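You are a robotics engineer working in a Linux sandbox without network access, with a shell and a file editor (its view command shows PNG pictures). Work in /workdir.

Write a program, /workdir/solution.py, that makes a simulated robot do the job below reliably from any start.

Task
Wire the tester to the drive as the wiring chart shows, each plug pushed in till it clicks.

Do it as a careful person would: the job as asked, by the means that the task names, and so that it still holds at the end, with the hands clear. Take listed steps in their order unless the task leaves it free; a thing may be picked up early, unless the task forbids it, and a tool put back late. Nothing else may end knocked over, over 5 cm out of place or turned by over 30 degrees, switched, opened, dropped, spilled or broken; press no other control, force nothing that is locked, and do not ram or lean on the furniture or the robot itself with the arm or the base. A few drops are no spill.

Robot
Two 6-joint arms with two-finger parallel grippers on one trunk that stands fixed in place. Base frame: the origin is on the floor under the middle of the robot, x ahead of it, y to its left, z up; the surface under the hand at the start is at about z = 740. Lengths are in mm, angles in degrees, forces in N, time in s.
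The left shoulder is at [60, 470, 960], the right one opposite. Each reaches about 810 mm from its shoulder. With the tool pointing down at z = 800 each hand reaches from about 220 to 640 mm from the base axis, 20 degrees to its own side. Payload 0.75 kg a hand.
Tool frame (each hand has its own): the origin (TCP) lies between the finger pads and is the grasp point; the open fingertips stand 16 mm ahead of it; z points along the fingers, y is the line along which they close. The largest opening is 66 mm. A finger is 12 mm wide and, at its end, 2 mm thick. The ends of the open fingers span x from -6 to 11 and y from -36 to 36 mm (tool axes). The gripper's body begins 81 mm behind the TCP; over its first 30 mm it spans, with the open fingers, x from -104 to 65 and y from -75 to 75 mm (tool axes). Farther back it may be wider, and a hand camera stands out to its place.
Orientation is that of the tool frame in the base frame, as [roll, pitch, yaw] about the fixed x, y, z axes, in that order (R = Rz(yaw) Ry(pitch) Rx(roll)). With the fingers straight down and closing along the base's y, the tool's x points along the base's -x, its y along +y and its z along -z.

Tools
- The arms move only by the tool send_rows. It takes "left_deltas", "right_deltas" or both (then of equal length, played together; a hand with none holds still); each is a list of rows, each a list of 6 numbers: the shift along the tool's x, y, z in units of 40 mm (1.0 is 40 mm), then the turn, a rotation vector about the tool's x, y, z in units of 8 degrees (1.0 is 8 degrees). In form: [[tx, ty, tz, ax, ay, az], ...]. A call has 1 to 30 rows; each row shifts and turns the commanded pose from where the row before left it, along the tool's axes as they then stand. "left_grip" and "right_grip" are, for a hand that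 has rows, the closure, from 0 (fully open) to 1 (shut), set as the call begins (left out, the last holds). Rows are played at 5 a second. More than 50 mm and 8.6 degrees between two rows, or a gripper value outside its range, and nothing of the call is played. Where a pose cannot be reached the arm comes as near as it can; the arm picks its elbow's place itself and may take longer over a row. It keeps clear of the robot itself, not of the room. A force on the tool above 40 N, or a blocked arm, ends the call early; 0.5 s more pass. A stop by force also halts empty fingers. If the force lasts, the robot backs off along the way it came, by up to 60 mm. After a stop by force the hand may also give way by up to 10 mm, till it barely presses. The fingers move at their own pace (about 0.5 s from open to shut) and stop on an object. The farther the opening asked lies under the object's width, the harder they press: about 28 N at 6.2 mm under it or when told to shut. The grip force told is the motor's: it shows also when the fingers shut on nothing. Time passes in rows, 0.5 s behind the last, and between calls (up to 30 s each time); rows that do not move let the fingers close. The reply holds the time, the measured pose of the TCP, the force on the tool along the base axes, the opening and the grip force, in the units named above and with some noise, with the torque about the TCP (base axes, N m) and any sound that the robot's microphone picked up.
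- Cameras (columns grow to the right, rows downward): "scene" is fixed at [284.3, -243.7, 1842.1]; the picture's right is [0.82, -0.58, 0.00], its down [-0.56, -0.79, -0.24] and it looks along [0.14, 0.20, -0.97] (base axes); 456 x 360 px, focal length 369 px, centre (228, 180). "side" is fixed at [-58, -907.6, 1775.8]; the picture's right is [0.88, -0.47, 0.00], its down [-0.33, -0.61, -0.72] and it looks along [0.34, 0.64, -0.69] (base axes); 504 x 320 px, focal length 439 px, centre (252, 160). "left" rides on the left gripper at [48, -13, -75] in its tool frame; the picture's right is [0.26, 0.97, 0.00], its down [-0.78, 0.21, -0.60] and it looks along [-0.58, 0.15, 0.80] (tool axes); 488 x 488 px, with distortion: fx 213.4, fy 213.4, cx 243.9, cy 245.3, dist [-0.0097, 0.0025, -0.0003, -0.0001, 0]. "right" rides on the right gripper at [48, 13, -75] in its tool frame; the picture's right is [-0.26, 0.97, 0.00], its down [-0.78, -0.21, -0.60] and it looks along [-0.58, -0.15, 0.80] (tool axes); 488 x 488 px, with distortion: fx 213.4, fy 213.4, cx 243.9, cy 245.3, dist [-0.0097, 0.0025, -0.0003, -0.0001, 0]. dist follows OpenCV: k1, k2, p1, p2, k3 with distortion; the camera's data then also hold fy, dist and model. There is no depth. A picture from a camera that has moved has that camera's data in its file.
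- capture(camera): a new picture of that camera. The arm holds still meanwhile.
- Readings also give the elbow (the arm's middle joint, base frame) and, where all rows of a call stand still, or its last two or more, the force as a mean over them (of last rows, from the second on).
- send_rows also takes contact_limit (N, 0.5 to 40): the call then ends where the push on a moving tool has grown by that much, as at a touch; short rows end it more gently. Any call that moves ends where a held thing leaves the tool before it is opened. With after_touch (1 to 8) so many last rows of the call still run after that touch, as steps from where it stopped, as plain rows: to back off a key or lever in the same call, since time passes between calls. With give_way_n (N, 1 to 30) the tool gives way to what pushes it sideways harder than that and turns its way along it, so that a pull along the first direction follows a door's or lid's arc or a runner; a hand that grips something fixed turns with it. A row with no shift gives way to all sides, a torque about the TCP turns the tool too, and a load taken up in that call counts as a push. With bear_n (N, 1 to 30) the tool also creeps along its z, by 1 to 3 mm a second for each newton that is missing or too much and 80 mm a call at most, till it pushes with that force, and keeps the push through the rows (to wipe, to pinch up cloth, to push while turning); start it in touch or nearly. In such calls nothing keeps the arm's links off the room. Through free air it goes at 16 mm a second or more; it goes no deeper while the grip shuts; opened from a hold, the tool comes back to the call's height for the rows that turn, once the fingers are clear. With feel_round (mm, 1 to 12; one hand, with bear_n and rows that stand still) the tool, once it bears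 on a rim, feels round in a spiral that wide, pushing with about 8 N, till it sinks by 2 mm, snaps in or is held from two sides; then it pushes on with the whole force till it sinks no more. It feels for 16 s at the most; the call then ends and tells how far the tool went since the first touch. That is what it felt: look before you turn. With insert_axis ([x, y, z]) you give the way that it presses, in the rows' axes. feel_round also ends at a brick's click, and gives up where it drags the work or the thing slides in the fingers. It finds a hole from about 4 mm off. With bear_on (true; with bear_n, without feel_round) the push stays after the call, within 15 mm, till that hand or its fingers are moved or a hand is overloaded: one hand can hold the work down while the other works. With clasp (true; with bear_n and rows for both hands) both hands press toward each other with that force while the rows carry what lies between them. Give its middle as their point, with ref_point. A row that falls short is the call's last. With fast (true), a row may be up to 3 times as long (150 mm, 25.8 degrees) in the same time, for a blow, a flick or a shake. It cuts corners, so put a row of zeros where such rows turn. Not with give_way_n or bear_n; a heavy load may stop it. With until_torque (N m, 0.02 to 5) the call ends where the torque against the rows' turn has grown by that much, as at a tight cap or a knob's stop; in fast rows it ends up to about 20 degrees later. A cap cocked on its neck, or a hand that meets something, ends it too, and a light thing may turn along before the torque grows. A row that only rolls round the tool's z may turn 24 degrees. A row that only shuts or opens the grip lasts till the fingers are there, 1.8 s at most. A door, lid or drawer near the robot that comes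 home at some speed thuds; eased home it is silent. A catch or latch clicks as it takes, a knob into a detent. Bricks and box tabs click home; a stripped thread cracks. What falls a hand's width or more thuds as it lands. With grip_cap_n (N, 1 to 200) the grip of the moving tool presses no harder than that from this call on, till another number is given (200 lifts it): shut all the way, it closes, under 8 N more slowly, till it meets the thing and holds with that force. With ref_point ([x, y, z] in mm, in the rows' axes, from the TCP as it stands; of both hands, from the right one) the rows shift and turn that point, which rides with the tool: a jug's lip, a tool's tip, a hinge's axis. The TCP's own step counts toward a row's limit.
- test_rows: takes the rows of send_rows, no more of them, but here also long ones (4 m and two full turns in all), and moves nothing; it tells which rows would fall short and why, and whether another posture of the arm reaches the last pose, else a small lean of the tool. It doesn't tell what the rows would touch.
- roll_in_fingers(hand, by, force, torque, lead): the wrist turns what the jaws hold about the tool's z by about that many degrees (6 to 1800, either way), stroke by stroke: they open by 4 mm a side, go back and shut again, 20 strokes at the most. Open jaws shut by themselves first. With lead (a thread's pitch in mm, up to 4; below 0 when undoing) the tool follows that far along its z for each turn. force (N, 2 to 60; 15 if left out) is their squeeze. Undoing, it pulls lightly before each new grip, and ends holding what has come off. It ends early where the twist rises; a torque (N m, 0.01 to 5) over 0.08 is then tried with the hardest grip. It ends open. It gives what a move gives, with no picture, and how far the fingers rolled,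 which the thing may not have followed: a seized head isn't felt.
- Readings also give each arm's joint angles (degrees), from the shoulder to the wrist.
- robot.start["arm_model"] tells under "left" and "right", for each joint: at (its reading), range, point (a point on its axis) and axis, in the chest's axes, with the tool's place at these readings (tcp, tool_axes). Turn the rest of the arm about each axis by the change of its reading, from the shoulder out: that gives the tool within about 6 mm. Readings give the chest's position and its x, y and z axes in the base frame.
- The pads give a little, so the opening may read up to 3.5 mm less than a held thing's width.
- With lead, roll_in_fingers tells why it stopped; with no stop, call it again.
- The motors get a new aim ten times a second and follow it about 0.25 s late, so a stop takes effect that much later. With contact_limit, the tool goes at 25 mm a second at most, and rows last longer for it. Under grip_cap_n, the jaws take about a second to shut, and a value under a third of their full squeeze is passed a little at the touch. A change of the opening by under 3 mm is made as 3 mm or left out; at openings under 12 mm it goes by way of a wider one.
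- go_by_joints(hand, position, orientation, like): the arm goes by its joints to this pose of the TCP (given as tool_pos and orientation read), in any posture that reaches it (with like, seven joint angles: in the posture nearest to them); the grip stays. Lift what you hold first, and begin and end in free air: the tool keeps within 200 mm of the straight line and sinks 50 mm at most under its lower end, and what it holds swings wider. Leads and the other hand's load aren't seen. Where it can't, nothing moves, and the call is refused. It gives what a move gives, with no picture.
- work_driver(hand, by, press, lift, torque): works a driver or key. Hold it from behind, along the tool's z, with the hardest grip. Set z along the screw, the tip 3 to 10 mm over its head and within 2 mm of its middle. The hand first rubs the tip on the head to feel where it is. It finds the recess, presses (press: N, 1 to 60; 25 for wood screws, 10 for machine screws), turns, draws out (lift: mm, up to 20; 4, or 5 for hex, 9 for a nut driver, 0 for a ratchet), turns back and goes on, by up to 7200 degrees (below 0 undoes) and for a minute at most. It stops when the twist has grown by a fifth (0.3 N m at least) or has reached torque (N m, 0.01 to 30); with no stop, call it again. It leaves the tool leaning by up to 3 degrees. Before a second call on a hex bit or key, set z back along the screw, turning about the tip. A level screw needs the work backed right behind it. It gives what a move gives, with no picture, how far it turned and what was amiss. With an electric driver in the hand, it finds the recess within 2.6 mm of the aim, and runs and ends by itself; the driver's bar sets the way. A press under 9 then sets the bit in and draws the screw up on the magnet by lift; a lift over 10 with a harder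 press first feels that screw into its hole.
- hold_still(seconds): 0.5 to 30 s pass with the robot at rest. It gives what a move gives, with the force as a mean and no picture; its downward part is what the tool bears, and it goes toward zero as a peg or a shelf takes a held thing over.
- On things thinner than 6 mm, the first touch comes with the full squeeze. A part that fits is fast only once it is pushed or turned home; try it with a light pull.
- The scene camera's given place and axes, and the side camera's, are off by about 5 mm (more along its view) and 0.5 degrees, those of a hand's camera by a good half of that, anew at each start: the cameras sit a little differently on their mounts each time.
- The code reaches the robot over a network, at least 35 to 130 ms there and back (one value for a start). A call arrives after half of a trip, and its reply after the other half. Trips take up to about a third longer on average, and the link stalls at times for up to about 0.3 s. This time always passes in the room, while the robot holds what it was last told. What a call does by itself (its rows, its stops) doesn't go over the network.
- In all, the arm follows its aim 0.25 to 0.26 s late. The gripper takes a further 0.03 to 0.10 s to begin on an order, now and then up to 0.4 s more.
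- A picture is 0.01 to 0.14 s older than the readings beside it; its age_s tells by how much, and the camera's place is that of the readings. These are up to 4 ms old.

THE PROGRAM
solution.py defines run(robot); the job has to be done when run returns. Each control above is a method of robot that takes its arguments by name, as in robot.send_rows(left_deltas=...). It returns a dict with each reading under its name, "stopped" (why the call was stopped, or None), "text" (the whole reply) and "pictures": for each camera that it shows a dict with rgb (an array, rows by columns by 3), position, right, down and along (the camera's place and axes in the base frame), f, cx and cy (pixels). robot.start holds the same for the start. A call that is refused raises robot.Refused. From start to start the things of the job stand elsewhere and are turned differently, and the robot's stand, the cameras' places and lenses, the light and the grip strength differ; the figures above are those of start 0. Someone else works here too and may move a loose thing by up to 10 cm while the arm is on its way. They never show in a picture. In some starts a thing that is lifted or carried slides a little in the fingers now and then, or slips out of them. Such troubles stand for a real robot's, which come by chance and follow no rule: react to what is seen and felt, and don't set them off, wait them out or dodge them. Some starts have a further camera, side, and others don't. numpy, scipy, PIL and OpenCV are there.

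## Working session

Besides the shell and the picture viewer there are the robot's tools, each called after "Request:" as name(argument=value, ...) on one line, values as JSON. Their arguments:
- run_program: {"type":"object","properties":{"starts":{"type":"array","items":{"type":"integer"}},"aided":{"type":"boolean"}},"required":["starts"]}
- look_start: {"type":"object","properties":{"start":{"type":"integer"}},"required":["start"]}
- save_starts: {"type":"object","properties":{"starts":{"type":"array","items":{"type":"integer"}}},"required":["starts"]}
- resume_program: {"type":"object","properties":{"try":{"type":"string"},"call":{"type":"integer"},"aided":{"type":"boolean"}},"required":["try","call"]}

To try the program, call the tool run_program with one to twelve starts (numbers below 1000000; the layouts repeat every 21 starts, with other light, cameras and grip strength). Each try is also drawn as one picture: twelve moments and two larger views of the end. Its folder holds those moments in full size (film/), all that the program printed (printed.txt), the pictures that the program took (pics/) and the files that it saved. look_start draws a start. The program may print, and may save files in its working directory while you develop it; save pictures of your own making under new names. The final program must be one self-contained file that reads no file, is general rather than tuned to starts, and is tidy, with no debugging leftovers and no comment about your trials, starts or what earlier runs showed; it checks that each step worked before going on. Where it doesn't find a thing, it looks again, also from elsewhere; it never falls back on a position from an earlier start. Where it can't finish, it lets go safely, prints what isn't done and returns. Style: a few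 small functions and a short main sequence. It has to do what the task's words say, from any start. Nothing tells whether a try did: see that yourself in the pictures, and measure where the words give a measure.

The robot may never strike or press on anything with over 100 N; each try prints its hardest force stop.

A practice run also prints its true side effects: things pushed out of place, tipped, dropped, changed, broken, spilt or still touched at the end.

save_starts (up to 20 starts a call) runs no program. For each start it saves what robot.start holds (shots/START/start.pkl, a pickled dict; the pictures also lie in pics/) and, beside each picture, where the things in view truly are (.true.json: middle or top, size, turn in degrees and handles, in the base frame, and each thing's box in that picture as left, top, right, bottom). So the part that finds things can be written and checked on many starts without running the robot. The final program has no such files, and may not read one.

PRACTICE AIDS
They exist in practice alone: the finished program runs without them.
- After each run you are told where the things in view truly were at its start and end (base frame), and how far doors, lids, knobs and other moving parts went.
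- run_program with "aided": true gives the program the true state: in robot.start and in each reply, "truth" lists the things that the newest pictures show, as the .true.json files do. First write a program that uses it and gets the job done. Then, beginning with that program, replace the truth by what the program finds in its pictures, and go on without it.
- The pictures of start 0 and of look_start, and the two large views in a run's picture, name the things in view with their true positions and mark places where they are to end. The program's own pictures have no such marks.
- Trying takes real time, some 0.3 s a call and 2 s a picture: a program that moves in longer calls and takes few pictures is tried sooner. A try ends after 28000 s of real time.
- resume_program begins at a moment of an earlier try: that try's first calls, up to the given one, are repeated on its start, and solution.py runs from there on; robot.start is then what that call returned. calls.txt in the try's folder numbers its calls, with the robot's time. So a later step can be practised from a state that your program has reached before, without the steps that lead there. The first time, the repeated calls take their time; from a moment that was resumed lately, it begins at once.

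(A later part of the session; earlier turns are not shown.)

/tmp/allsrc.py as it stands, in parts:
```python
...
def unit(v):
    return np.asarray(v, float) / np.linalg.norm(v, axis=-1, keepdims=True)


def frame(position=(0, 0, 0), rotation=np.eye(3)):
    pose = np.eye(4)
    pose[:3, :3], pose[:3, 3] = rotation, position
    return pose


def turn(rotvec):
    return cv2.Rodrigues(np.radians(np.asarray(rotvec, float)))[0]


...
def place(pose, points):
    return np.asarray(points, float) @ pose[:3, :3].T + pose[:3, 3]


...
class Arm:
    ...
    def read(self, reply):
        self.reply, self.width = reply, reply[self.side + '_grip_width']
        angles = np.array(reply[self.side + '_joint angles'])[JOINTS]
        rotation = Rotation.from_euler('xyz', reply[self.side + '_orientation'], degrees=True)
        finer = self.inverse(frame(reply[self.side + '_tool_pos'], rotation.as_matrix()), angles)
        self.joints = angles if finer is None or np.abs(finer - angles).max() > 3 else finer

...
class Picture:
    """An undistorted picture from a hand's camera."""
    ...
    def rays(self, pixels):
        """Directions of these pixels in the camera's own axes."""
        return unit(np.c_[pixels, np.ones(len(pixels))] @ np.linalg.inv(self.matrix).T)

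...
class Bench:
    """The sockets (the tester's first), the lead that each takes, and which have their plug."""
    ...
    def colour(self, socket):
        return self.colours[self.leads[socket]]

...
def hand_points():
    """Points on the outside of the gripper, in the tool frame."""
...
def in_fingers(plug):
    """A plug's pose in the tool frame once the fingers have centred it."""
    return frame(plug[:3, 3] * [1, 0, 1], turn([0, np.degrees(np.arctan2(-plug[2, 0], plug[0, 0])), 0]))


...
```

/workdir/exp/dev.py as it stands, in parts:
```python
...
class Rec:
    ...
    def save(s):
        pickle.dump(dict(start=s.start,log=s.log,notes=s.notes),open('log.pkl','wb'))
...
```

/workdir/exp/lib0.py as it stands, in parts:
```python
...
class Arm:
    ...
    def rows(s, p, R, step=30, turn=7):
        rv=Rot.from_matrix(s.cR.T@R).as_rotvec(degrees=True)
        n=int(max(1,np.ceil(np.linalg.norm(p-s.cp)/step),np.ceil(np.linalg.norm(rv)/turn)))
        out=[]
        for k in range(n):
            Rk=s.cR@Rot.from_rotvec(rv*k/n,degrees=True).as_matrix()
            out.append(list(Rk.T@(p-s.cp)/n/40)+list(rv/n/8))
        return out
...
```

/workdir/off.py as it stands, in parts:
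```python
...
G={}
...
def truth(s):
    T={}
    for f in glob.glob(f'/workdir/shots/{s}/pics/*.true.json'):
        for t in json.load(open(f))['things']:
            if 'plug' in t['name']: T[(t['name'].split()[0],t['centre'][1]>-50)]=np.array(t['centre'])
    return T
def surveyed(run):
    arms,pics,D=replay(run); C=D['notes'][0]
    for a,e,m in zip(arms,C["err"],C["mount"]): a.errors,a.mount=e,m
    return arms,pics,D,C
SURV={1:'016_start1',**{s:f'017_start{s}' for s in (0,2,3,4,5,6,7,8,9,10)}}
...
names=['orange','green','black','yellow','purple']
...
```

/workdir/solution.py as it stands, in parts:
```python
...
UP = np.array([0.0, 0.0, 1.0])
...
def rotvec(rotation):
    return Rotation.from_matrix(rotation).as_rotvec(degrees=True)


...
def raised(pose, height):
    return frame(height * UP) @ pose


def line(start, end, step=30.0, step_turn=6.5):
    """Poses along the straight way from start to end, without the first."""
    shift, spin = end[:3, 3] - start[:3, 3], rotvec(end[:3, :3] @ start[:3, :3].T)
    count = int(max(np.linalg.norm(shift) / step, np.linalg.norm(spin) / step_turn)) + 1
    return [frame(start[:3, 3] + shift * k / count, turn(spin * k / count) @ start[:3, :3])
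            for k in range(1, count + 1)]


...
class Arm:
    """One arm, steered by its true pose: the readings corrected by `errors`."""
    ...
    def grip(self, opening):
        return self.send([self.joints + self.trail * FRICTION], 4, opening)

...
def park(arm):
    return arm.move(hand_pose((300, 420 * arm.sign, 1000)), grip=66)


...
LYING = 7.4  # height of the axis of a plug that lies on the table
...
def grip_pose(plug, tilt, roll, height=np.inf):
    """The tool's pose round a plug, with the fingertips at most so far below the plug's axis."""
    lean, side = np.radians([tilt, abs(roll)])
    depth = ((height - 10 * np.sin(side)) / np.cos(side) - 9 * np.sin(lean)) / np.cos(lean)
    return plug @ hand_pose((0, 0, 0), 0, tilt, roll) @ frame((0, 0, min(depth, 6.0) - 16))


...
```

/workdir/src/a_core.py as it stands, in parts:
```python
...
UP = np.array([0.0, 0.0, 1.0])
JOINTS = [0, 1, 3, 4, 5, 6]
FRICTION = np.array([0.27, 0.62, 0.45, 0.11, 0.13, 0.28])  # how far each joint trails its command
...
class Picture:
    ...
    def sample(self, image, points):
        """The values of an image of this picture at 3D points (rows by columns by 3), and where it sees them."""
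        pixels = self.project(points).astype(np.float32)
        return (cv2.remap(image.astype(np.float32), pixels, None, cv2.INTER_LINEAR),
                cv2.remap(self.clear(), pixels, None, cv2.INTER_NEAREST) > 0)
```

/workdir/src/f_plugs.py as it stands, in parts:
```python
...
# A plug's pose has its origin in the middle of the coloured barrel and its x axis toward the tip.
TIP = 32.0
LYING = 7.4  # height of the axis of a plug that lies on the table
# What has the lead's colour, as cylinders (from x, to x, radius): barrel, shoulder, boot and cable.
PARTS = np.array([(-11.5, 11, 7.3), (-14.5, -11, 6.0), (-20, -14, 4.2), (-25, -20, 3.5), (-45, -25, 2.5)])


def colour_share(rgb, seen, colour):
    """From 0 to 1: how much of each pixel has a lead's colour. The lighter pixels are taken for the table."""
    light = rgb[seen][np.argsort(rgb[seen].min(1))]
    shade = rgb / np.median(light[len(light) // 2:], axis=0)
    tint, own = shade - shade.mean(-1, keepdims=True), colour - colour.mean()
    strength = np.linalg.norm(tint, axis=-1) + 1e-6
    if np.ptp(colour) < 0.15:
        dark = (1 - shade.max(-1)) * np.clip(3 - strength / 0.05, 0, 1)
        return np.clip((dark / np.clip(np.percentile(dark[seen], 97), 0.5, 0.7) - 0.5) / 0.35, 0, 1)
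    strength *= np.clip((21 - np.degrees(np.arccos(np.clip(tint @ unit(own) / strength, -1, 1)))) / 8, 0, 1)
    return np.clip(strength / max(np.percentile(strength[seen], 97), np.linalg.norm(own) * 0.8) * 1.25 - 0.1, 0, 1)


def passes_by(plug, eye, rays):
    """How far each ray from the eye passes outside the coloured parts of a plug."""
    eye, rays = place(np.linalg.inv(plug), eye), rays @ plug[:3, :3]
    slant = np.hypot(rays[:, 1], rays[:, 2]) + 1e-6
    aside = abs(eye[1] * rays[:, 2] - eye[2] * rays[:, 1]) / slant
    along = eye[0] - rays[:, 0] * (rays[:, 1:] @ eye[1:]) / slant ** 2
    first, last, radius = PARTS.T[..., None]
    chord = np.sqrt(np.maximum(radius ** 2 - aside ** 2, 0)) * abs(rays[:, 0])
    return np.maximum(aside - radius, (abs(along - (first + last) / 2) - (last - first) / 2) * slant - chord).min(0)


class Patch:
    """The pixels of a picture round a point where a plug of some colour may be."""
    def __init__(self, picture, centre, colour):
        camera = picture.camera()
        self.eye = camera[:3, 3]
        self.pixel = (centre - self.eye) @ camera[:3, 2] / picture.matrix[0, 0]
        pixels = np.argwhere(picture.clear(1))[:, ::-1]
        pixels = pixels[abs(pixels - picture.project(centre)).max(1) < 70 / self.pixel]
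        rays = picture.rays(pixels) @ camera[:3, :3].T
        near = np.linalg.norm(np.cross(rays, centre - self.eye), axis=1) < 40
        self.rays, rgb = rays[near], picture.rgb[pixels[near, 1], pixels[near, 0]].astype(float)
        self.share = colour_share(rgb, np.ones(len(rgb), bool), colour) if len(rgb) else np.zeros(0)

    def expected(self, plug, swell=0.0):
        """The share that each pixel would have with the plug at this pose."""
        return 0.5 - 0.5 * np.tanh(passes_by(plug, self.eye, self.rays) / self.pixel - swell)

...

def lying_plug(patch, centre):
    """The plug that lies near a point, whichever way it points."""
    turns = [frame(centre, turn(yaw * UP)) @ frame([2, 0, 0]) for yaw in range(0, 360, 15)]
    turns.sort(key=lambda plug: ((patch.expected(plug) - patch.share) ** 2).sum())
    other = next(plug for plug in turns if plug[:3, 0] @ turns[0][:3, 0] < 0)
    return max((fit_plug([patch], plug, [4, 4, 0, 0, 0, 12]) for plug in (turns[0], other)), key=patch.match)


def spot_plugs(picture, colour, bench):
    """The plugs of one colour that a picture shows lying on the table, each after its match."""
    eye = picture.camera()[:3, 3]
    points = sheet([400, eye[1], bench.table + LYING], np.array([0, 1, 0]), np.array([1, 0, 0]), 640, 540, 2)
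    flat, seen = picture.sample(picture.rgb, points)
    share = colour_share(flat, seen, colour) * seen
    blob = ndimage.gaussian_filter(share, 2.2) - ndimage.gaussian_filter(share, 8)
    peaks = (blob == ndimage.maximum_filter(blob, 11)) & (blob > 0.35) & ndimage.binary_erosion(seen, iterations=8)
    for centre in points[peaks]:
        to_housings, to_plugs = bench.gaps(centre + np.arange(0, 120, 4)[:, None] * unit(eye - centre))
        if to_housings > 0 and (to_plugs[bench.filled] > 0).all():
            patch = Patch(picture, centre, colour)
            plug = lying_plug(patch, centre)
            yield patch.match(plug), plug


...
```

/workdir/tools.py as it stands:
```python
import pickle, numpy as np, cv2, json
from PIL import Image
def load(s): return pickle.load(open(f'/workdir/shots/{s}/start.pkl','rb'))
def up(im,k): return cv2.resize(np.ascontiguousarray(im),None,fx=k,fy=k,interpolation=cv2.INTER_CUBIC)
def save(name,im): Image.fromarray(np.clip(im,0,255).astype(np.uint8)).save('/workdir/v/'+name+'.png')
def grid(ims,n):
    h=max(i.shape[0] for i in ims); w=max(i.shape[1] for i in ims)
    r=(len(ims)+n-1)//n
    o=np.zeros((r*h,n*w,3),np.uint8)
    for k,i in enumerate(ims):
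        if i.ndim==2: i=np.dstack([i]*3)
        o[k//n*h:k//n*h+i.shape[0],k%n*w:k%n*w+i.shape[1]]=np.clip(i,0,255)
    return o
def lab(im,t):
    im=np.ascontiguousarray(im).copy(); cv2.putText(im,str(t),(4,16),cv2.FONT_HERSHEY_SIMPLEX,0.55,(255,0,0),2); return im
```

```bash
cd /workdir && python3 - <<'E'
import re
s=open('src/f_plugs.py').read()
s=s.replace("TIP = 32.0","TIP = 33.5")
s=s.replace("PARTS = np.array([(-11.5, 11, 7.3), (-14.5, -11, 6.0), (-20, -14, 4.2), (-25, -20, 3.5), (-45, -25, 2.5)])",
"PARTS = np.array([(-10.4, 10.4, 7.2), (-12.7, -10.4, 5.9), (-18.5, -12.7, 4.1), (-22.3, -18.5, 3.4), (-45, -22.3, 2.3)])")
s=s.replace('''def passes_by(plug, eye, rays):
    """How far each ray from the eye passes outside the coloured parts of a plug."""''','''def passes_by(plug, eye, rays, parts=PARTS):
    """How far each ray from the eye passes outside these parts of a plug."""''')
s=s.replace("first, last, radius = PARTS.T[..., None]","first, last, radius = parts.T[..., None]")
a=s.index("    def expected(self"); b=s.index("def lying_plug")
s=s[:a]+'''    def near(self, plug, reach):
        """The pixels within reach of a plug at this pose, its lead not counted."""
        return passes_by(plug, self.eye, self.rays, PARTS[:-1]) < reach

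    def expected(self, plug, pixels=slice(None), swell=0.0):
        """The share that the pixels would have with the plug at this pose."""
        return 0.5 - 0.5 * np.tanh(passes_by(plug, self.eye, self.rays[pixels]) / self.pixel - swell)

    def match(self, plug):
        """Up to 1: how well the pixels on and round a plug at this pose agree with it."""
        near = self.near(plug, 5)
        expected = self.expected(plug, near)
        return 1 - (((expected - self.share[near]) ** 2).sum() + 1) / ((expected ** 2).sum() + 1)


def fit_plug(patches, guess, spread):
    """The pose that fits the patches; spread is how far it may shift along and turn about the axes of guess."""
    def pose(change):
        return guess @ frame(change[:3] * spread[:3], turn(change[3:6] * spread[3:]))

    def misses(change, pixels):
        return np.concatenate([p.expected(pose(change), near, 0.5 * change[6]) - p.share[near]
                               for p, near in zip(patches, pixels)] + [change])

    change = np.zeros(7)
    for reach in (12, 2.5):
        pixels = [p.near(pose(change), reach) for p in patches]
        change = least_squares(misses, change, args=(pixels,), x_scale=1.0, ftol=1e-4, max_nfev=20).x
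    return pose(change)


'''+s[b:]
open('src/f_plugs.py','w').write(s)
E
cat > /tmp/a.py <<'E'
from off import *
SETS=pickle.load(open('sets.pkl','rb'))
def P_(d):
    p=Patch.__new__(Patch); p.__dict__.update(d); return p
pit=lambda P:-np.degrees(np.arcsin(P[2,0]))
for s in SETS:
    ps=[P_(d) for d in s['patches']]
    P0=fit_plug(ps[:2],s['plug'],[4,4,0,0,0,8])
    o=f"{s['run'][-1]} {names[s['lead']]:7s} {s['truth']['tilt']} m {ps[1].match(P0):.2f}"
    for use in (ps[1:2],ps[:2],ps[1:3] if len(ps)>2 else None):
        if use:
            P=fit_plug(use,P0,[3,3,3,0,6,5]); o+=f" | h {P[2,3]-s['table']:5.1f} p {pit(P):5.1f} m {use[0].match(P):.2f}"
    print(o)
E
./py /tmp/a.py
```

```text
0 yellow  90 m 0.98 | h   7.6 p  -0.3 m 0.99 | h   5.6 p  -2.0 m 0.99 | h   6.3 p  -0.5 m 0.99
0 green   90 m 0.97 | h   6.1 p   1.3 m 0.98 | h   5.4 p   0.6 m 0.99 | h   6.2 p  -0.1 m 0.97
0 yellow  90 m 0.98 | h   7.9 p   1.1 m 0.98 | h   6.7 p  -1.6 m 0.98
0 green   90 m 0.96 | h   6.7 p  -0.3 m 0.96 | h   7.5 p   1.2 m 0.97 | h   9.2 p   3.3 m 0.95
0 orange  90 m 0.98 | h   7.3 p   0.8 m 0.99 | h   6.3 p  -0.8 m 0.98
0 orange  90 m 0.99 | h   7.1 p   0.4 m 0.99 | h   6.2 p   0.0 m 0.99
0 purple  90 m 0.99 | h   8.2 p   0.4 m 0.99 | h   7.5 p  -0.1 m 0.99 | h   7.0 p  -1.1 m 0.99
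0 purple  90 m 0.99 | h   7.3 p   0.8 m 0.99 | h   6.1 p  -0.1 m 0.99
0 black   90 m 0.81 | h  12.9 p  -0.5 m 0.90 | h   8.2 p  -1.8 m 0.87
0 black   90 m 0.86 | h  12.2 p  -8.5 m 0.92 | h   6.9 p  -6.8 m 0.91
1 green   90 m 0.98 | h   7.0 p  -0.3 m 0.98 | h   6.9 p  -0.4 m 0.98 | h   6.9 p  -3.7 m 0.97
1 yellow  90 m 0.99 | h   8.0 p  -0.8 m 0.99 | h   8.3 p   0.7 m 0.99 | h   6.6 p  -0.6 m 0.98
1 orange  86 m 0.96 | h   6.2 p   1.7 m 0.97 | h   7.8 p   4.5 m 0.99
1 orange  90 m 0.98 | h   7.5 p  -0.2 m 0.98 | h   7.4 p  -0.0 m 0.99
1 purple  90 m 0.99 | h   8.1 p  -1.1 m 0.99 | h   6.4 p  -2.6 m 0.98
1 yellow  90 m 0.99 | h   7.4 p   0.9 m 0.99 | h   6.8 p   0.3 m 0.99 | h   7.6 p   5.9 m 0.96
1 purple  90 m 0.99 | h   7.1 p   0.5 m 0.99 | h   6.6 p   0.5 m 0.99
1 green   90 m 0.99 | h   7.1 p   0.4 m 0.99 | h   6.6 p   0.4 m 0.99 | h   8.2 p  -0.1 m 0.99
1 black   90 m 0.91 | h  10.9 p  -0.3 m 0.94 | h   7.4 p  -3.2 m 0.95 | h   6.7 p  -2.8 m 0.90
```

```bash
cd /workdir && cat > /tmp/a.py <<'E'
from off import *
DATA=pickle.load(open('hov.pkl','rb'))
def crop(d,size=400,half=42):
    c=place(np.linalg.inv(d['cam']),d['plug'][:3,3]); px=(d['K']@c/c[2])[:2]; h=half/c[2]*d['K'][0,0]
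    s=size/2/h; M=np.array([[s,0,size/2-s*px[0]],[0,s,size/2-s*px[1]]])
    return cv2.warpAffine(d['rgb'],M,(size,size),flags=cv2.INTER_CUBIC)
H=[d for d in DATA if d['lead']==2]
print([(d['run'][-1],d['kind'],d['k'],round(d['match'],2)) for d in H])
sel=[];seen=set()
for d in H:
    key=(d['run'],d['job'],d['kind'],d['k'] if d['kind']=='hover' else 0)
    if key not in seen: seen.add(key); sel.append(d)
save('a',grid([lab((crop(d,330)/255)**0.6*255,f"{d['run'][-1]} {d['kind']} {d['match']:.2f}") for d in sel[:12]],4))
E
rm -f v/a.png; ./py /tmp/a.py
```

```text
[('0', 'hover', 0, np.float64(0.93)), ('0', 'hover', 1, np.float64(0.9)), ('0', 'hover', 0, np.float64(0.96)), ('0', 'hover', 1, np.float64(0.9)), ('0', 'hover', 0, np.float64(0.91)), ('0', 'hover', 1, np.float64(0.89)), ('0', 'hover', 0, np.float64(0.96)), ('0', 'hover', 1, np.float64(0.89)), ('0', 'hover', 0, np.float64(0.93)), ('0', 'hover', 1, np.float64(0.92)), ('0', 'hover', 0, np.float64(0.96)), ('0', 'hover', 1, np.float64(0.91)), ('0', 'hover', 0, np.float64(0.92)), ('0', 'hover', 1, np.float64(0.88)), ('0', 'hover', 0, np.float64(0.96)), ('0', 'hover', 1, np.float64(0.92)), ('0', 'hover', 0, np.float64(0.92)), ('0', 'hover', 1, np.float64(0.88)), ('0', 'hover', 0, np.float64(0.96)), ('0', 'hover', 1, np.float64(0.93)), ('1', 'hover', 0, np.float64(0.97)), ('1', 'hover', 1, np.float64(0.95)), ('1', 'sight', 2, np.float64(0.88)), ('1', 'hover', 0, np.float64(0.44)), ('1', 'hover', 0, np.float64(0.41)), ('1', 'hover', 0, np.float64(0.42)), ('1', 'hover', 0, np.float64(0.43)), ('1', 'hover', 0, np.float64(0.4)), ('1', 'hover', 0, np.float64(0.42)), ('1', 'hover', 0, np.float64(0.39)), ('1', 'hover', 0, np.float64(0.43)), ('1', 'hover', 0, np.float64(0.41)), ('1', 'hover', 0, np.float64(0.41)), ('1', 'hover',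 0, np.float64(0.4)), ('1', 'hover', 0, np.float64(0.43))]
```

View /workdir/v/a.png

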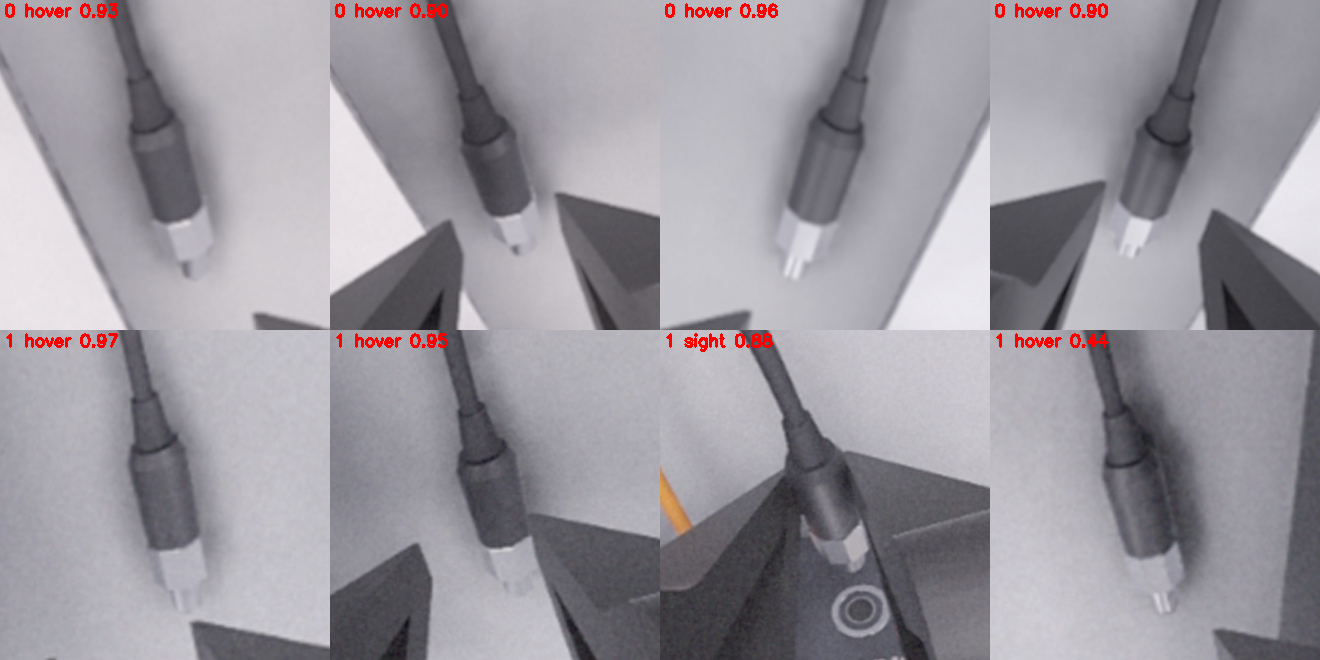

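```bash
cd /workdir && cat >> off.py <<'E'
class Pic0:
    def __init__(s,d): s.d=d; s.rgb=d['rgb']; s.matrix=d['K']; s.grey=s.rgb[...,0]
    def camera(s): return s.d['cam']
    def clear(s,m=1): return s.d['clear']
    project=Picture.project; rays=Picture.rays
pit=lambda P:-np.degrees(np.arcsin(P[2,0]))
def draw(p,P,raw=None):
    z=unit(P[:3,3]-p.eye); x=unit(P[:3,0]-z*(z@P[:3,0])); y=np.cross(z,x); dist=np.linalg.norm(P[:3,3]-p.eye)
    uv=np.c_[p.rays@x,p.rays@y]/(p.rays@z)[:,None]*dist
    im=np.zeros((170,330,3),np.uint8)+np.uint8([0,0,80]); e=p.expected(P)
    for (u,v),a,b in zip(uv,p.share,e):
        cv2.circle(im,(int(180+u*5),int(85+v*5)),3,(int(255*b),int(255*a),int(255*a)),-1)
    return im
E
cat > /tmp/a.py <<'E'
from off import *
DATA=pickle.load(open('hov.pkl','rb'))
H=[d for d in DATA if d['lead']==2]
sel=[];seen=set()
for d in H:
    key=(d['run'],d['job'],d['kind'],d['k'] if d['kind']=='hover' else 0)
    if key not in seen: seen.add(key); sel.append(d)
ims=[]
for d in sel:
    p=Patch(Pic0(d),d['plug'][:3,3],d['colour']); P=fit_plug([p],d['plug'],[4,4,0,0,0,8]); ims.append(lab(draw(p,P),'%.2f'%p.match(P)))
    px=Pic0(d).project(P[:3,3]).astype(int); print(d['rgb'][px[1],px[0]-25:px[0]+30:2,1])
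print(d['colour'],d['rgb'][px[1],px[0]],d['rgb'][px[1],px[0]-25])
save('a',grid(ims,4))
E
rm -f v/a.png; ./py /tmp/a.py
```

```text
[111 107 101  97  88  81  76  48  36  39  45  46  50  47  49  46  45  44  64  75  83  95 110 126 141 150 154 154]
[ 87  86  79  72  69  68  46  28  24  25  25  28  31  32  38  41  41  41  43  49  70  69  75  88 100 107 114 120]
[148 141 135 123 113  99  93  80  48  45  51  63  61  58  62  65  63  61  51  62  90  92  95 103 108 115 119 124]
[117 106  96  89  81  79  66  45  44  48  56  59  49  40  38  36  32  24  21  21  37  81  88  89  90  92  95  97]
[137 132 127 119 113 106  93  67  33  40  44  47  53  52  61  61  52  47  56  81  94 106 113 127 139 146 150 150]
[101  97  91  83  86  60  28  23  28  29  28  30  35  39  38  40  38  41  35  55  56  66  70  77  88  92 100  99]
[21 18 17 19 18 14 15 22 24 35 46 68 80 77 63 50 40 34 24 22 20 27 33 43 56 54 51 49]
[128 119 114 116  61  51  66  72  59  52  47  39  36  25  20  33  22  26  34  40  56  62  81  92  98 101 106 105]
[0.33 0.33 0.37] [30 31 34] [132 128 138]
```

View /workdir/v/a.png

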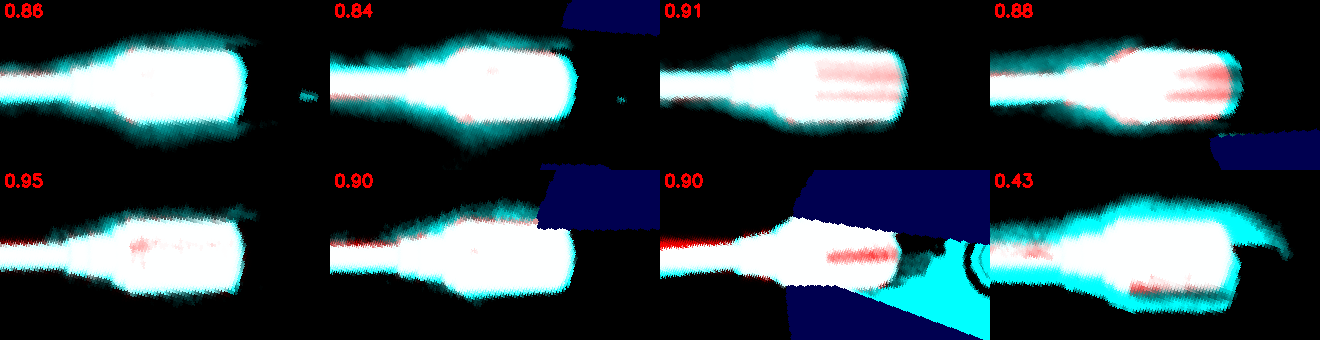

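```bash
cd /workdir && cat > /tmp/a.py <<'E'
from off import *
DATA=pickle.load(open('hov.pkl','rb'))
import collections
R=collections.defaultdict(list)
t=time.time()
for d in DATA:
    if d['kind']!='sight' or d['truth'] is None: continue
    p=Patch(Pic0(d),d['plug'][:3,3],d['colour'])
    tool=d['tool']; g=tool@in_fingers(np.linalg.inv(tool)@d['plug'])
    P=fit_plug([p],g,[3,1.5,3,0,6,2]); H=np.linalg.inv(tool)@P
    e=np.array(d['truth']['centre'])-place(P,(5.2,0,0))
    R[d['run'][-1],d['side'],d['job'],names[d['lead']]].append([*e,d['truth']['tilt']-90+pit(P),H[1,3],np.degrees(np.arcsin(H[1,0])),p.match(P)])
for k,v in R.items(): print(k,len(v),np.mean(v,0),np.std(v,0)[:4])
print(time.time()-t)
E
./py /tmp/a.py
```

```text
('0', 'right', np.int64(9), 'yellow') 3 [-2.69 -1.99  0.2   0.04  0.28 -1.2   0.97] [0.16 0.31 0.07 0.98]
('0', 'right', np.int64(8), 'green') 7 [-3.13 -1.68  1.28 -1.4   0.22 -0.35  0.97] [0.39 0.18 0.19 1.  ]
('0', 'left', np.int64(3), 'yellow') 1 [ 1.12 -3.54  0.16 -2.1   0.52 -0.19  0.95] [0. 0. 0. 0.]
('0', 'left', np.int64(1), 'green') 49 [ 2.02 -2.71 -1.03  2.21  0.25  0.42  0.97] [0.4  0.39 0.42 2.35]
('0', 'left', np.int64(0), 'orange') 7 [ 1.93 -3.07 -1.01 -0.11  0.31  0.24  0.97] [0.32 0.18 0.57 0.7 ]
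('0', 'right', np.int64(6), 'orange') 1 [-1.98 -2.25  0.91 -2.28  0.   -1.06  0.97] [0. 0. 0. 0.]
('0', 'left', np.int64(4), 'purple') 1 [ 0.85 -2.98 -1.08 -0.38  0.19 -0.64  0.97] [0. 0. 0. 0.]
('0', 'right', np.int64(7), 'purple') 3 [-1.8  -2.64 -0.07 -0.97  0.38  0.16  0.98] [0.18 0.12 0.31 0.53]
('1', 'right', np.int64(8), 'green') 7 [ 0.36  0.98  1.39  0.42  0.69 -0.04  0.97] [0.38 0.37 0.22 0.61]
('1', 'right', np.int64(9), 'yellow') 7 [ 0.33  0.86  1.5  -1.68  0.69  0.51  0.97] [0.48 0.37 0.29 1.34]
('1', 'right', np.int64(0), 'orange') 14 [-2.27  0.63  1.3   1.04  1.16  1.34  0.95] [0.4  0.34 0.38 0.74]
('1', 'right', np.int64(6), 'orange') 7 [-0.26  1.28  1.52 -1.01  0.68  0.35  0.98] [0.28 0.23 0.36 0.94]
('1', 'right', np.int64(7), 'purple') 3 [-0.83  1.34  2.15 -4.27  0.46  0.78  0.98] [0.28 0.31 0.06 0.49]
('1', 'right', np.int64(3), 'yellow') 1 [-0.84  1.15  1.18 -0.2   0.92  1.07  0.97] [0. 0. 0. 0.]
('1', 'right', np.int64(4), 'purple') 1 [-2.02  1.1   0.38 -0.    0.81  0.43  0.99] [0. 0. 0. 0.]
('1', 'left', np.int64(1), 'green') 7 [-1.68  1.03  1.52  0.78  0.18  0.44  0.96] [0.39 0.31 0.22 0.68]
('1', 'right', np.int64(5), 'black') 1 [-0.47  1.91  0.59 -2.43  0.21 -0.53  0.9 ] [0. 0. 0. 0.]
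('1', 'left', np.int64(0), 'orange') 10 [-4.09  1.16  2.73 -4.03  0.59  0.24  0.94] [1.04 0.28 0.55 1.18]
8.257999897003174
```

```bash
cd /workdir && cat > exp/e20.py <<'E'
import pickle
def run(robot):
    arms=[Arm(robot,'left'),Arm(robot,'right')]
    for a in arms: park(a)
    rng=np.random.default_rng(0); out=[]
    for n in range(170):
        a=arms[n%2]
        y=a.sign*rng.uniform(100,560); yaw=a.sign*rng.choice([rng.uniform(60,120),rng.uniform(-30,170)],p=[.7,.3])
        tilt=rng.choice([0,6,13,20,28]); roll=a.sign*rng.choice([-12,0,12,24,36,48])*rng.choice([1,1,-1])
        P=frame((330,y,747.4),turn(yaw*UP)); Gp=grip_pose(P,tilt,roll,LYING)
        poses=line(a.pose(),raised(Gp,100),2000,50)+[frame((-8*k,0,0))@Gp for k in range(23)]
        last=a.pose(); rows=[]
        for p in poses:
            c=np.linalg.inv(last)@p; last=p; rows.append(np.r_[c[:3,3]/40,rotvec(c[:3,:3])/8].tolist())
        try: r=robot.test_rows(**{a.side+'_deltas':rows}); t=r['text']
        except robot.Refused as e: t='REF '+str(e)
        if n<2: print(t[:900])
        out.append(dict(side=a.side,poses=poses,text=t,par=(y,yaw,tilt,roll)))
    pickle.dump(out,open('plate.pkl','wb'))
E
cat src/*.py exp/e20.py | grep -v '#DBG' > solution.py
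```

```text
(no output)
```

Request:
run_program(starts=[1])

```text
start 1: the program ran to its end; ended at 17 s after 172 calls; force stops 0; side effects: none; picture: runs/019_start1/film.png
truly, at the start (base frame, mm): black lead middle [225.0, -228.0, 743.0]; black plug middle [208.0, 79.0, 747.0], turned -176.0 degrees; black plug middle [242.0, -535.0, 747.0], turned -176.0 degrees; purple lead middle [339.0, -109.0, 743.0]; purple plug middle [366.0, 197.0, 747.0], turned 177.0 degrees; purple plug middle [316.0, -416.0, 747.0], turned -5.0 degrees; orange lead middle [373.0, -279.0, 744.0]; orange plug middle [470.0, 3.0, 752.0], turned 136.0 degrees; orange plug middle [355.0, -584.0, 747.0], turned 0.0 degrees; yellow lead middle [402.0, -249.0, 743.0]; yellow plug middle [410.0, 59.0, 747.0], turned 179.0 degrees; yellow plug middle [394.0, -556.0, 747.0], turned -2.0 degrees; green lead middle [471.0, -114.0, 743.0]; green plug middle [471.0, 193.0, 747.0], turned -179.0 degrees; green plug middle [471.0, -422.0, 747.0], turned -1.0 degrees
truly, at the end (base frame, mm): black lead middle [225.0, -228.0, 743.0]; black plug middle [208.0, 79.0, 747.0], turned -176.0 degrees; black plug middle [242.0, -535.0, 747.0], turned -176.0 degrees; purple lead middle [339.0, -109.0, 743.0]; purple plug middle [366.0, 197.0, 747.0], turned 177.0 degrees; purple plug middle [316.0, -416.0, 747.0], turned -5.0 degrees; orange lead middle [373.0, -279.0, 744.0]; orange plug middle [470.0, 3.0, 752.0], turned 136.0 degrees; orange plug middle [355.0, -584.0, 747.0], turned 0.0 degrees; yellow lead middle [402.0, -249.0, 743.0]; yellow plug middle [410.0, 59.0, 747.0], turned 179.0 degrees; yellow plug middle [394.0, -556.0, 747.0], turned -2.0 degrees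; green lead middle [471.0, -114.0, 743.0]; green plug middle [471.0, 193.0, 747.0], turned -179.0 degrees; green plug middle [471.0, -422.0, 747.0], turned -1.0 degrees
left hand would fall short: row 20, 21, 22, 23, 24, 25 (row 20: the arm would meet the robot's body; short by 10.0 mm and 0.0 degrees; no clear posture reaches the last pose from here)
right hand would fall short: row 13, 14, 15, 16, 17, 18, 19, 20, 21, 22, 23, 24, 25 (row 13: the arm would meet the robot's body; short by 10.0 mm and 0.0 degrees; no clear posture reaches the last pose from here)
```

```bash
cd /workdir && cat > /tmp/a.py <<'E'
from off import *
import re
O=pickle.load(open('runs/019_start1/plate.pkl','rb'))
rows=[]
for o in O:
    m=re.search(r'\(row (\d+): ([^;]*)',o['text']); n0=len(o['poses'])-23
    if not m: rows.append((o,None,'ok '+o['text'][:30])); continue
    rows.append((o,int(m.group(1))-1-n0,m.group(2)))
import collections; print(collections.Counter(r[2] for r in rows))
G['OPENING']=66.0; hand_points.cache_clear(); HP=hand_points()
for o,k,why in sorted(rows,key=lambda r:(r[0]['par'][3]*np.sign(r[0]['par'][1]),abs(r[0]['par'][1]))):
    y,yaw,tilt,roll=o['par']
    if 'body' in why and k>0 and 75<abs(yaw)<105:
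        P=o['poses'][len(o['poses'])-23+k]; pts=place(P,HP); i=np.argmin(pts[:,0])
        print(o['side'][0],'y %4.0f yaw %4.0f tilt %2d roll %3d'%o['par'],'plug x',330-8*k,'min pt',pts[i].round())
E
./py /tmp/a.py
```

```text
Counter({"the arm would meet the robot's body": 125, 'joint 6 at its end (1 is at the shoulder)': 42, "the arm can't take that pose from this posture": 3})
r y -349 yaw  -78 tilt 28 roll  12 plug x 274 min pt [ 166. -296.  822.]
l y  236 yaw   86 tilt  6 roll -12 plug x 266 min pt [165. 210. 840.]
l y  169 yaw   87 tilt 20 roll -12 plug x 266 min pt [166. 155. 845.]
r y -379 yaw  -79 tilt 28 roll   0 plug x 250 min pt [ 160. -322.  838.]
r y -106 yaw  -86 tilt  0 roll   0 plug x 242 min pt [164. -90. 859.]
r y -495 yaw  -88 tilt 13 roll   0 plug x 242 min pt [ 163. -451.  852.]
r y -472 yaw  -89 tilt  0 roll   0 plug x 242 min pt [ 165. -451.  859.]
r y -510 yaw  -91 tilt 28 roll   0 plug x 242 min pt [ 165. -488.  833.]
r y -427 yaw  -94 tilt  0 roll   0 plug x 242 min pt [ 164. -444.  859.]
r y -277 yaw  -97 tilt 13 roll   0 plug x 242 min pt [ 165. -271.  834.]
l y  191 yaw   98 tilt 20 roll   0 plug x 242 min pt [167. 172. 834.]
l y  138 yaw   99 tilt 13 roll   0 plug x 242 min pt [166. 128. 834.]
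r y -163 yaw -100 tilt 13 roll   0 plug x 242 min pt [ 166. -152.  834.]
l y  389 yaw   75 tilt 20 roll  12 plug x 226 min pt [155. 356. 836.]
r y -113 yaw  -80 tilt 13 roll -12 plug x 218 min pt [153. -83. 840.]
r y -541 yaw  -82 tilt 20 roll -12 plug x 226 min pt [ 160. -500.  836.]
l y  267 yaw   85 tilt 28 roll  12 plug x 226 min pt [160. 212. 829.]
r y -463 yaw  -93 tilt 28 roll -12 plug x 226 min pt [ 168. -399.  829.]
r y -257 yaw  -78 tilt 13 roll -24 plug x 210 min pt [ 165. -224.  852.]
l y  306 yaw   84 tilt  0 roll  24 plug x 202 min pt [164. 288. 857.]
l y  468 yaw   89 tilt 20 roll  24 plug x 202 min pt [161. 418. 848.]
l y  446 yaw   90 tilt 13 roll  24 plug x 202 min pt [164. 405. 852.]
l y  456 yaw   90 tilt 13 roll  24 plug x 202 min pt [164. 415. 852.]
l y  312 yaw   90 tilt  0 roll  24 plug x 202 min pt [166. 333. 857.]
r y -265 yaw  -94 tilt 28 roll -24 plug x 202 min pt [ 164. -200.  842.]
r y -201 yaw  -95 tilt 20 roll -24 plug x 202 min pt [ 167. -147.  848.]
r y -366 yaw  -96 tilt  0 roll -24 plug x 202 min pt [ 164. -384.  857.]
l y  393 yaw  101 tilt  6 roll  24 plug x 202 min pt [166. 400. 859.]
l y  488 yaw  101 tilt 13 roll  24 plug x 202 min pt [169. 484. 861.]
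l y  393 yaw   76 tilt  0 roll  36 plug x 194 min pt [163. 391. 766.]
r y -497 yaw  -76 tilt  6 roll -36 plug x 194 min pt [ 163. -495.  766.]
l y  390 yaw   81 tilt  6 roll  36 plug x 194 min pt [164. 386. 766.]
r y -227 yaw  -82 tilt  6 roll -36 plug x 194 min pt [ 164. -223.  766.]
l y  434 yaw   89 tilt  0 roll  36 plug x 194 min pt [164. 425. 766.]
l y  550 yaw   95 tilt  6 roll  36 plug x 194 min pt [165. 549. 767.]
r y -165 yaw -100 tilt  6 roll -36 plug x 194 min pt [ 165. -162.  767.]
l y  371 yaw  102 tilt  0 roll  36 plug x 194 min pt [165. 367. 766.]
r y -366 yaw -104 tilt  0 roll -36 plug x 194 min pt [ 165. -360.  766.]
r y -508 yaw  -80 tilt  0 roll -48 plug x 194 min pt [ 169. -503.  773.]
r y -319 yaw  -86 tilt  0 roll -48 plug x 194 min pt [ 170. -312.  773.]
l y  139 yaw   87 tilt  0 roll  48 plug x 194 min pt [170. 132. 773.]
l y  447 yaw   89 tilt  0 roll  48 plug x 194 min pt [170. 439. 773.]
l y  432 yaw   92 tilt 20 roll  48 plug x 194 min pt [171. 422. 773.]
l y  276 yaw   94 tilt  6 roll  48 plug x 194 min pt [171. 265. 773.]
r y -503 yaw  -96 tilt 13 roll -48 plug x 186 min pt [ 164. -492.  773.]
r y -415 yaw  -99 tilt 28 roll -48 plug x 186 min pt [ 165. -402.  773.]
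l y  226 yaw  102 tilt  0 roll  48 plug x 194 min pt [171. 223. 773.]
r y -227 yaw -102 tilt 28 roll -48 plug x 186 min pt [ 165. -212.  773.]
```

```bash
cd /workdir && cat > /tmp/a.py <<'E'
from off import *
for s in range(21):
    T=truth(s); print(s,' '.join(f"{k[0][:3]}{'L' if k[1] else 'R'}({v[0]:.0f},{v[1]:.0f})" for k,v in sorted(T.items(),key=lambda kv:kv[1][0])[:3]))
ims=[]
for s in (16,19):
    S=load(s)
    ims.append(lab(up(S['pictures']['scene']['rgb'],1.45),s))
save('a',grid(ims,2))
E
rm -f v/a.png; ./py /tmp/a.py
cat > exp/e20.py <<'E'
import pickle
def run(robot):
    arms=[Arm(robot,'left'),Arm(robot,'right')]
    for a in arms: park(a); a.grip(24)
    rng=np.random.default_rng(0); out=[]
    for n in range(120):
        a=arms[n%2]
        y=a.sign*rng.uniform(100,560); yaw=a.sign*rng.uniform(70,110)
        tilt=rng.choice([0,6,13,20]); roll=a.sign*rng.choice([0,12,24,30,36,40,45])
        P=frame((330,y,747.4),turn(yaw*UP)); Gp=grip_pose(P,tilt,roll,LYING)
        Gp=frame((185-place(Gp,hand_points())[:,0].min(),0,0))@Gp
        poses=line(a.pose(),raised(frame((60,0,0))@Gp,100),2000,50)+[frame((-1.5*k,0,0))@Gp for k in range(23)]
        last=a.pose(); rows=[]
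        for p in poses:
            c=np.linalg.inv(last)@p; last=p; rows.append(np.r_[c[:3,3]/40,rotvec(c[:3,:3])/8].tolist())
        try: r=robot.test_rows(**{a.side+'_deltas':rows}); t=r['text']
        except robot.Refused as e: t='REF '+str(e)
        out.append(dict(side=a.side,poses=poses,text=t,par=(y,yaw,tilt,roll)))
    pickle.dump(out,open('plate.pkl','wb'))
E
cat src/*.py exp/e20.py | grep -v '#DBG' > solution.py
```

```text
0 blaR(233,-288) blaL(239,327) purR(350,-437)
1 blaL(208,79) blaR(242,-535) purR(316,-416)
2 blaR(288,-168) blaL(311,447) oraL(372,303)
3 blaR(238,-319) oraR(296,-424) blaL(311,292)
4 blaR(203,-419) blaL(290,190) purR(294,-392)
5 blaL(281,295) blaR(316,-319) purR(347,-362)
6 blaR(202,-341) blaL(208,274) oraL(283,195)
7 blaL(268,237) blaR(283,-377) oraR(326,-362)
8 blaL(206,146) blaR(226,-468) oraR(274,-495)
9 blaL(204,394) blaR(262,-218) oraL(314,342)
10 purL(196,324) blaR(246,-283) blaL(255,331)
11 blaL(207,212) oraR(232,-467) blaR(281,-399)
12 purR(253,-286) blaL(282,123) blaR(329,-482)
13 blaR(215,-460) blaL(231,155) yelR(246,-304)
14 blaL(242,295) blaR(327,-314) oraR(401,-447)
15 purL(240,271) blaR(277,-322) blaL(312,290)
16 blaR(181,-239) oraL(255,127) purR(274,-377)
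17 blaR(252,-463) purR(292,-348) blaL(319,139)
18 purR(196,-423) blaL(203,219) blaR(243,-378)
19 blaR(181,-290) blaL(229,323) purL(273,206)
20 blaR(192,-406) blaL(255,205) purL(302,163)
```

View /workdir/v/a.png

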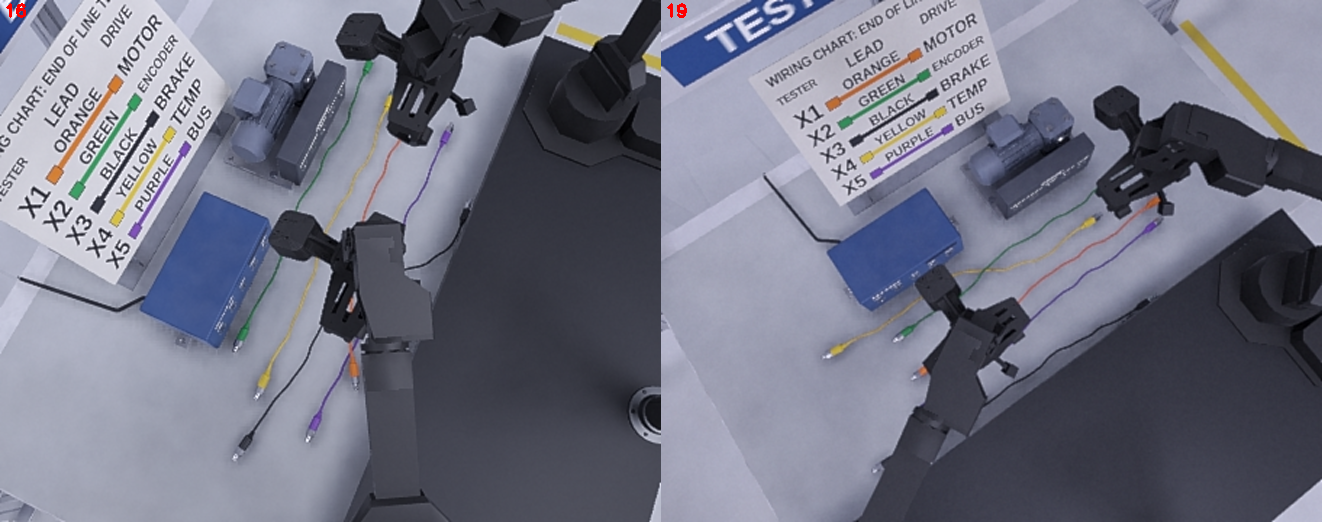

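Request:
run_program(starts=[16])

```text
start 16: the program ran to its end; ended at 14 s after 124 calls; force stops 0; side effects: none; picture: runs/020_start16/film.png
truly, at the start (base frame, mm): black lead middle [298.0, 28.0, 744.0]; black plug middle [380.0, 316.0, 747.0], turned -10.0 degrees; black plug middle [181.0, -239.0, 748.0], turned 175.0 degrees; purple lead middle [278.0, -69.0, 743.0]; purple plug middle [283.0, 238.0, 747.0], turned 180.0 degrees; purple plug middle [274.0, -377.0, 747.0], turned -3.0 degrees; orange lead middle [339.0, -164.0, 744.0]; orange plug middle [255.0, 127.0, 748.0], turned -65.0 degrees; orange plug middle [367.0, -470.0, 747.0], turned 3.0 degrees; yellow lead middle [401.0, -97.0, 743.0]; yellow plug middle [395.0, 210.0, 747.0], turned -179.0 degrees; yellow plug middle [406.0, -405.0, 747.0], turned 1.0 degrees; green lead middle [472.0, -156.0, 743.0]; green plug middle [466.0, 152.0, 747.0], turned -178.0 degrees; green plug middle [479.0, -463.0, 747.0], turned 1.0 degrees
truly, at the end (base frame, mm): black lead middle [298.0, 28.0, 744.0]; black plug middle [380.0, 316.0, 747.0], turned -10.0 degrees; black plug middle [181.0, -239.0, 748.0], turned 175.0 degrees; purple lead middle [278.0, -69.0, 743.0]; purple plug middle [283.0, 238.0, 747.0], turned 180.0 degrees; purple plug middle [274.0, -377.0, 747.0], turned -3.0 degrees; orange lead middle [339.0, -164.0, 744.0]; orange plug middle [255.0, 127.0, 748.0], turned -65.0 degrees; orange plug middle [367.0, -470.0, 747.0], turned 3.0 degrees; yellow lead middle [401.0, -97.0, 743.0]; yellow plug middle [395.0, 210.0, 747.0], turned -179.0 degrees; yellow plug middle [406.0, -405.0, 747.0], turned 1.0 degrees; green lead middle [472.0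, -156.0, 743.0]; green plug middle [466.0, 152.0, 747.0], turned -178.0 degrees; green plug middle [479.0, -463.0, 747.0], turned 1.0 degrees
```

```bash
cd /workdir && cat > /tmp/a.py <<'E'
from off import *
import re,collections
O=pickle.load(open('runs/020_start16/plate.pkl','rb'))
HP=hand_points(); R=collections.defaultdict(list)
for o in O:
    m=re.search(r'\(row (\d+): ([^;]*)',o['text']); n0=len(o['poses'])-23
    y,yaw,tilt,roll=o['par']
    if not m: R[abs(roll)].append('ok'); continue
    k=int(m.group(1))-1-n0
    if 'body' in m.group(2) and k>=0:
        P=o['poses'][n0+k]; pts=place(P,HP); i=np.argmin(pts[:,0]); plugx=(P@np.linalg.inv(grip_pose(np.eye(4),tilt,roll,LYING)))[0,3]
        R[abs(roll)].append('%.0f/%.0f'%(pts[i,0],plugx))
for k in sorted(R): print(k,*R[k])
E
./py /tmp/a.py
```

```text
0 167/248 167/243 168/247 168/250 164/244 166/252 166/253 167/237 164/242 164/239 168/248 166/237 167/246 167/251 167/248 164/242 166/237 164/236 166/244 167/247 168/245 168/246 164/236
12 159/218 159/211 ok ok ok 155/210 ok ok ok ok ok 152/215 160/217 161/222
24 160/195 ok ok ok 161/196 160/197 162/199 152/196 158/199 ok ok ok ok
30 160/181 153/182 ok 154/183 154/179 156/182 154/180 160/180 ok 155/182 155/181 155/183 160/190
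36 164/175 166/177 160/181 155/179 166/177 164/178 165/176 155/180 167/179 166/179 166/177 162/178 163/180 166/177 164/179 164/176
40 158/183 165/176 166/177 164/176 165/179 166/178 167/177 164/173 161/181 163/174 162/174 167/179 166/175 164/176 164/177 166/176 164/176 166/178
45 163/171 166/176 165/176 162/172 164/174 164/171 166/175 164/175 166/176 165/176 166/178 163/174 166/178 166/175 166/176 166/178 164/174 164/174 165/176 166/176 164/173 162/175 164/171
```

```bash
cd /workdir && python3 - <<'E'
s=open('src/f_plugs.py').read()
s=s.replace('''def colour_share(rgb, seen, colour):''','''def is_black(colour):
    return np.ptp(colour) < 0.15


def colour_share(rgb, seen, colour):''').replace("    if np.ptp(colour) < 0.15:\n        dark","    if is_black(colour):\n        dark")
s=s.replace('''        near = np.linalg.norm(np.cross(rays, centre - self.eye), axis=1) < 40
''','''        near = np.linalg.norm(np.cross(rays, centre - self.eye), axis=1) < 40
        near &= self.eye[0] + rays[:, 0] * np.linalg.norm(centre - self.eye) > TRUNK_X
''')
s=s.replace('''        return 1 - (((expected - self.share[near]) ** 2).sum() + 1) / ((expected ** 2).sum() + 1)
''','''        return 1 - (((expected - self.share[near]) ** 2).sum() + 1) / ((expected ** 2).sum() + 1)

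    def shows(self, plug):
        """Whether a plug's outline at this pose is mostly filled with the colour."""
        inside = self.near(plug, 0)
        return self.share[inside].sum() > 0.7 * max(inside.sum(), 30)
''')
s=s.replace('''    share = colour_share(flat, seen, colour) * seen
''','''    share = colour_share(flat, seen, colour) * seen * (points[..., 0] > TRUNK_X)
''')
s=s.replace('''        yield patch.match(plug), plug
''','''        yield patch.match(plug), plug
''')
s+='''

def follow_lead(picture, plug, colour):
    """Poses along the lead behind a plug that lies on the table, with x toward the plug."""
    share = colour_share(picture.rgb.astype(float), picture.clear() > 0, colour)
    ridge = ndimage.gaussian_filter(share, 1.5) - ndimage.gaussian_filter(share, 6)
    spots = [plug @ frame((-22, 0, LEAD_RADIUS - LYING))]
    for _ in range(16):
        bends = [spots[-1] @ frame(rotation=turn(angle * UP)) for angle in range(-32, 33, 4)]
        values, seen = picture.sample(ridge, np.array([place(bend, np.outer([6, 10, 14, 18], [-1, 0, 0])) for bend in bends]))
        values = (values * seen).mean(1)
        if values.max() < 0.08:
            break
        spots.append(bends[values.argmax()] @ frame((-10, 0, 0)))
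    return spots[3:]
'''
s=s.replace("LYING = 7.4  # height of the axis of a plug that lies on the table\n","LYING = 7.4  # height of the axis of a plug that lies on the table\nLEAD_RADIUS = 2.5\n")
open('src/f_plugs.py','w').write(s)
s=open('src/a_core.py').read()
s=s.replace("JOINTS = [0","TRUNK_X = 163.0  # the front of the robot's own base plate\nJOINTS = [0")
open('src/a_core.py','w').write(s)
E
cat > /tmp/a.py <<'E'
from off import *
sc=pickle.load(open('scene.pkl','rb')); print(type(sc[0]),len(sc[0]))
ims=[]
for s in (0,1,2,3,4,5,6,7,8,9,10):
    arms,pics,D,C=surveyed(SURV[s]); cols,rows=sc[s]
    b=Bench(rows,np.array(cols),np.array([0,1,2,3,4,2,0,4,1,3])); T=truth(s)
    P=[pics[i] for i in (0,1,11,12)]
    spots=sorted([(m,pl,p) for p in P for m,pl in spot_plugs(p,b.colours[2],b)],key=lambda t:-t[0])
    o=''; n=0
    for m,pl,p in spots:
        d={k:np.linalg.norm(v-pl[:3,3]) for k,v in T.items() if k[0]=='black'}; k=min(d,key=d.get)
        if d[k]<18: 
            o+=f" {'L' if k[1] else 'R'}{m:.2f}"
        elif n<3: o+=f" [{m:.2f} {pl[0,3]:.0f},{pl[1,3]:.0f}]"; n+=1
    print(s,o)
E
./py /tmp/a.py
```

```text
<class 'dict'> 2Traceback (most recent call last):
  File "/tmp/a.py", line 6, in <module>
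    b=Bench(rows,np.array(cols),np.array([0,1,2,3,4,2,0,4,1,3])); T=truth(s)
  File "/tmp/allsrc.py", line 486, in __init__
    self.sockets = [frame(socket, np.transpose([inward_of(row), np.cross(UP, inward_of(row)), UP]))
                                                ~~~~~~~~~^^^^^
  File "/tmp/allsrc.py", line 346, in inward_of
    return unit(np.cross(row[0] - row[-1], UP))
                         ~~~~~~~^~~~~~~~~
TypeError: unsupported operand type(s) for -: 'str' and 'str'
```

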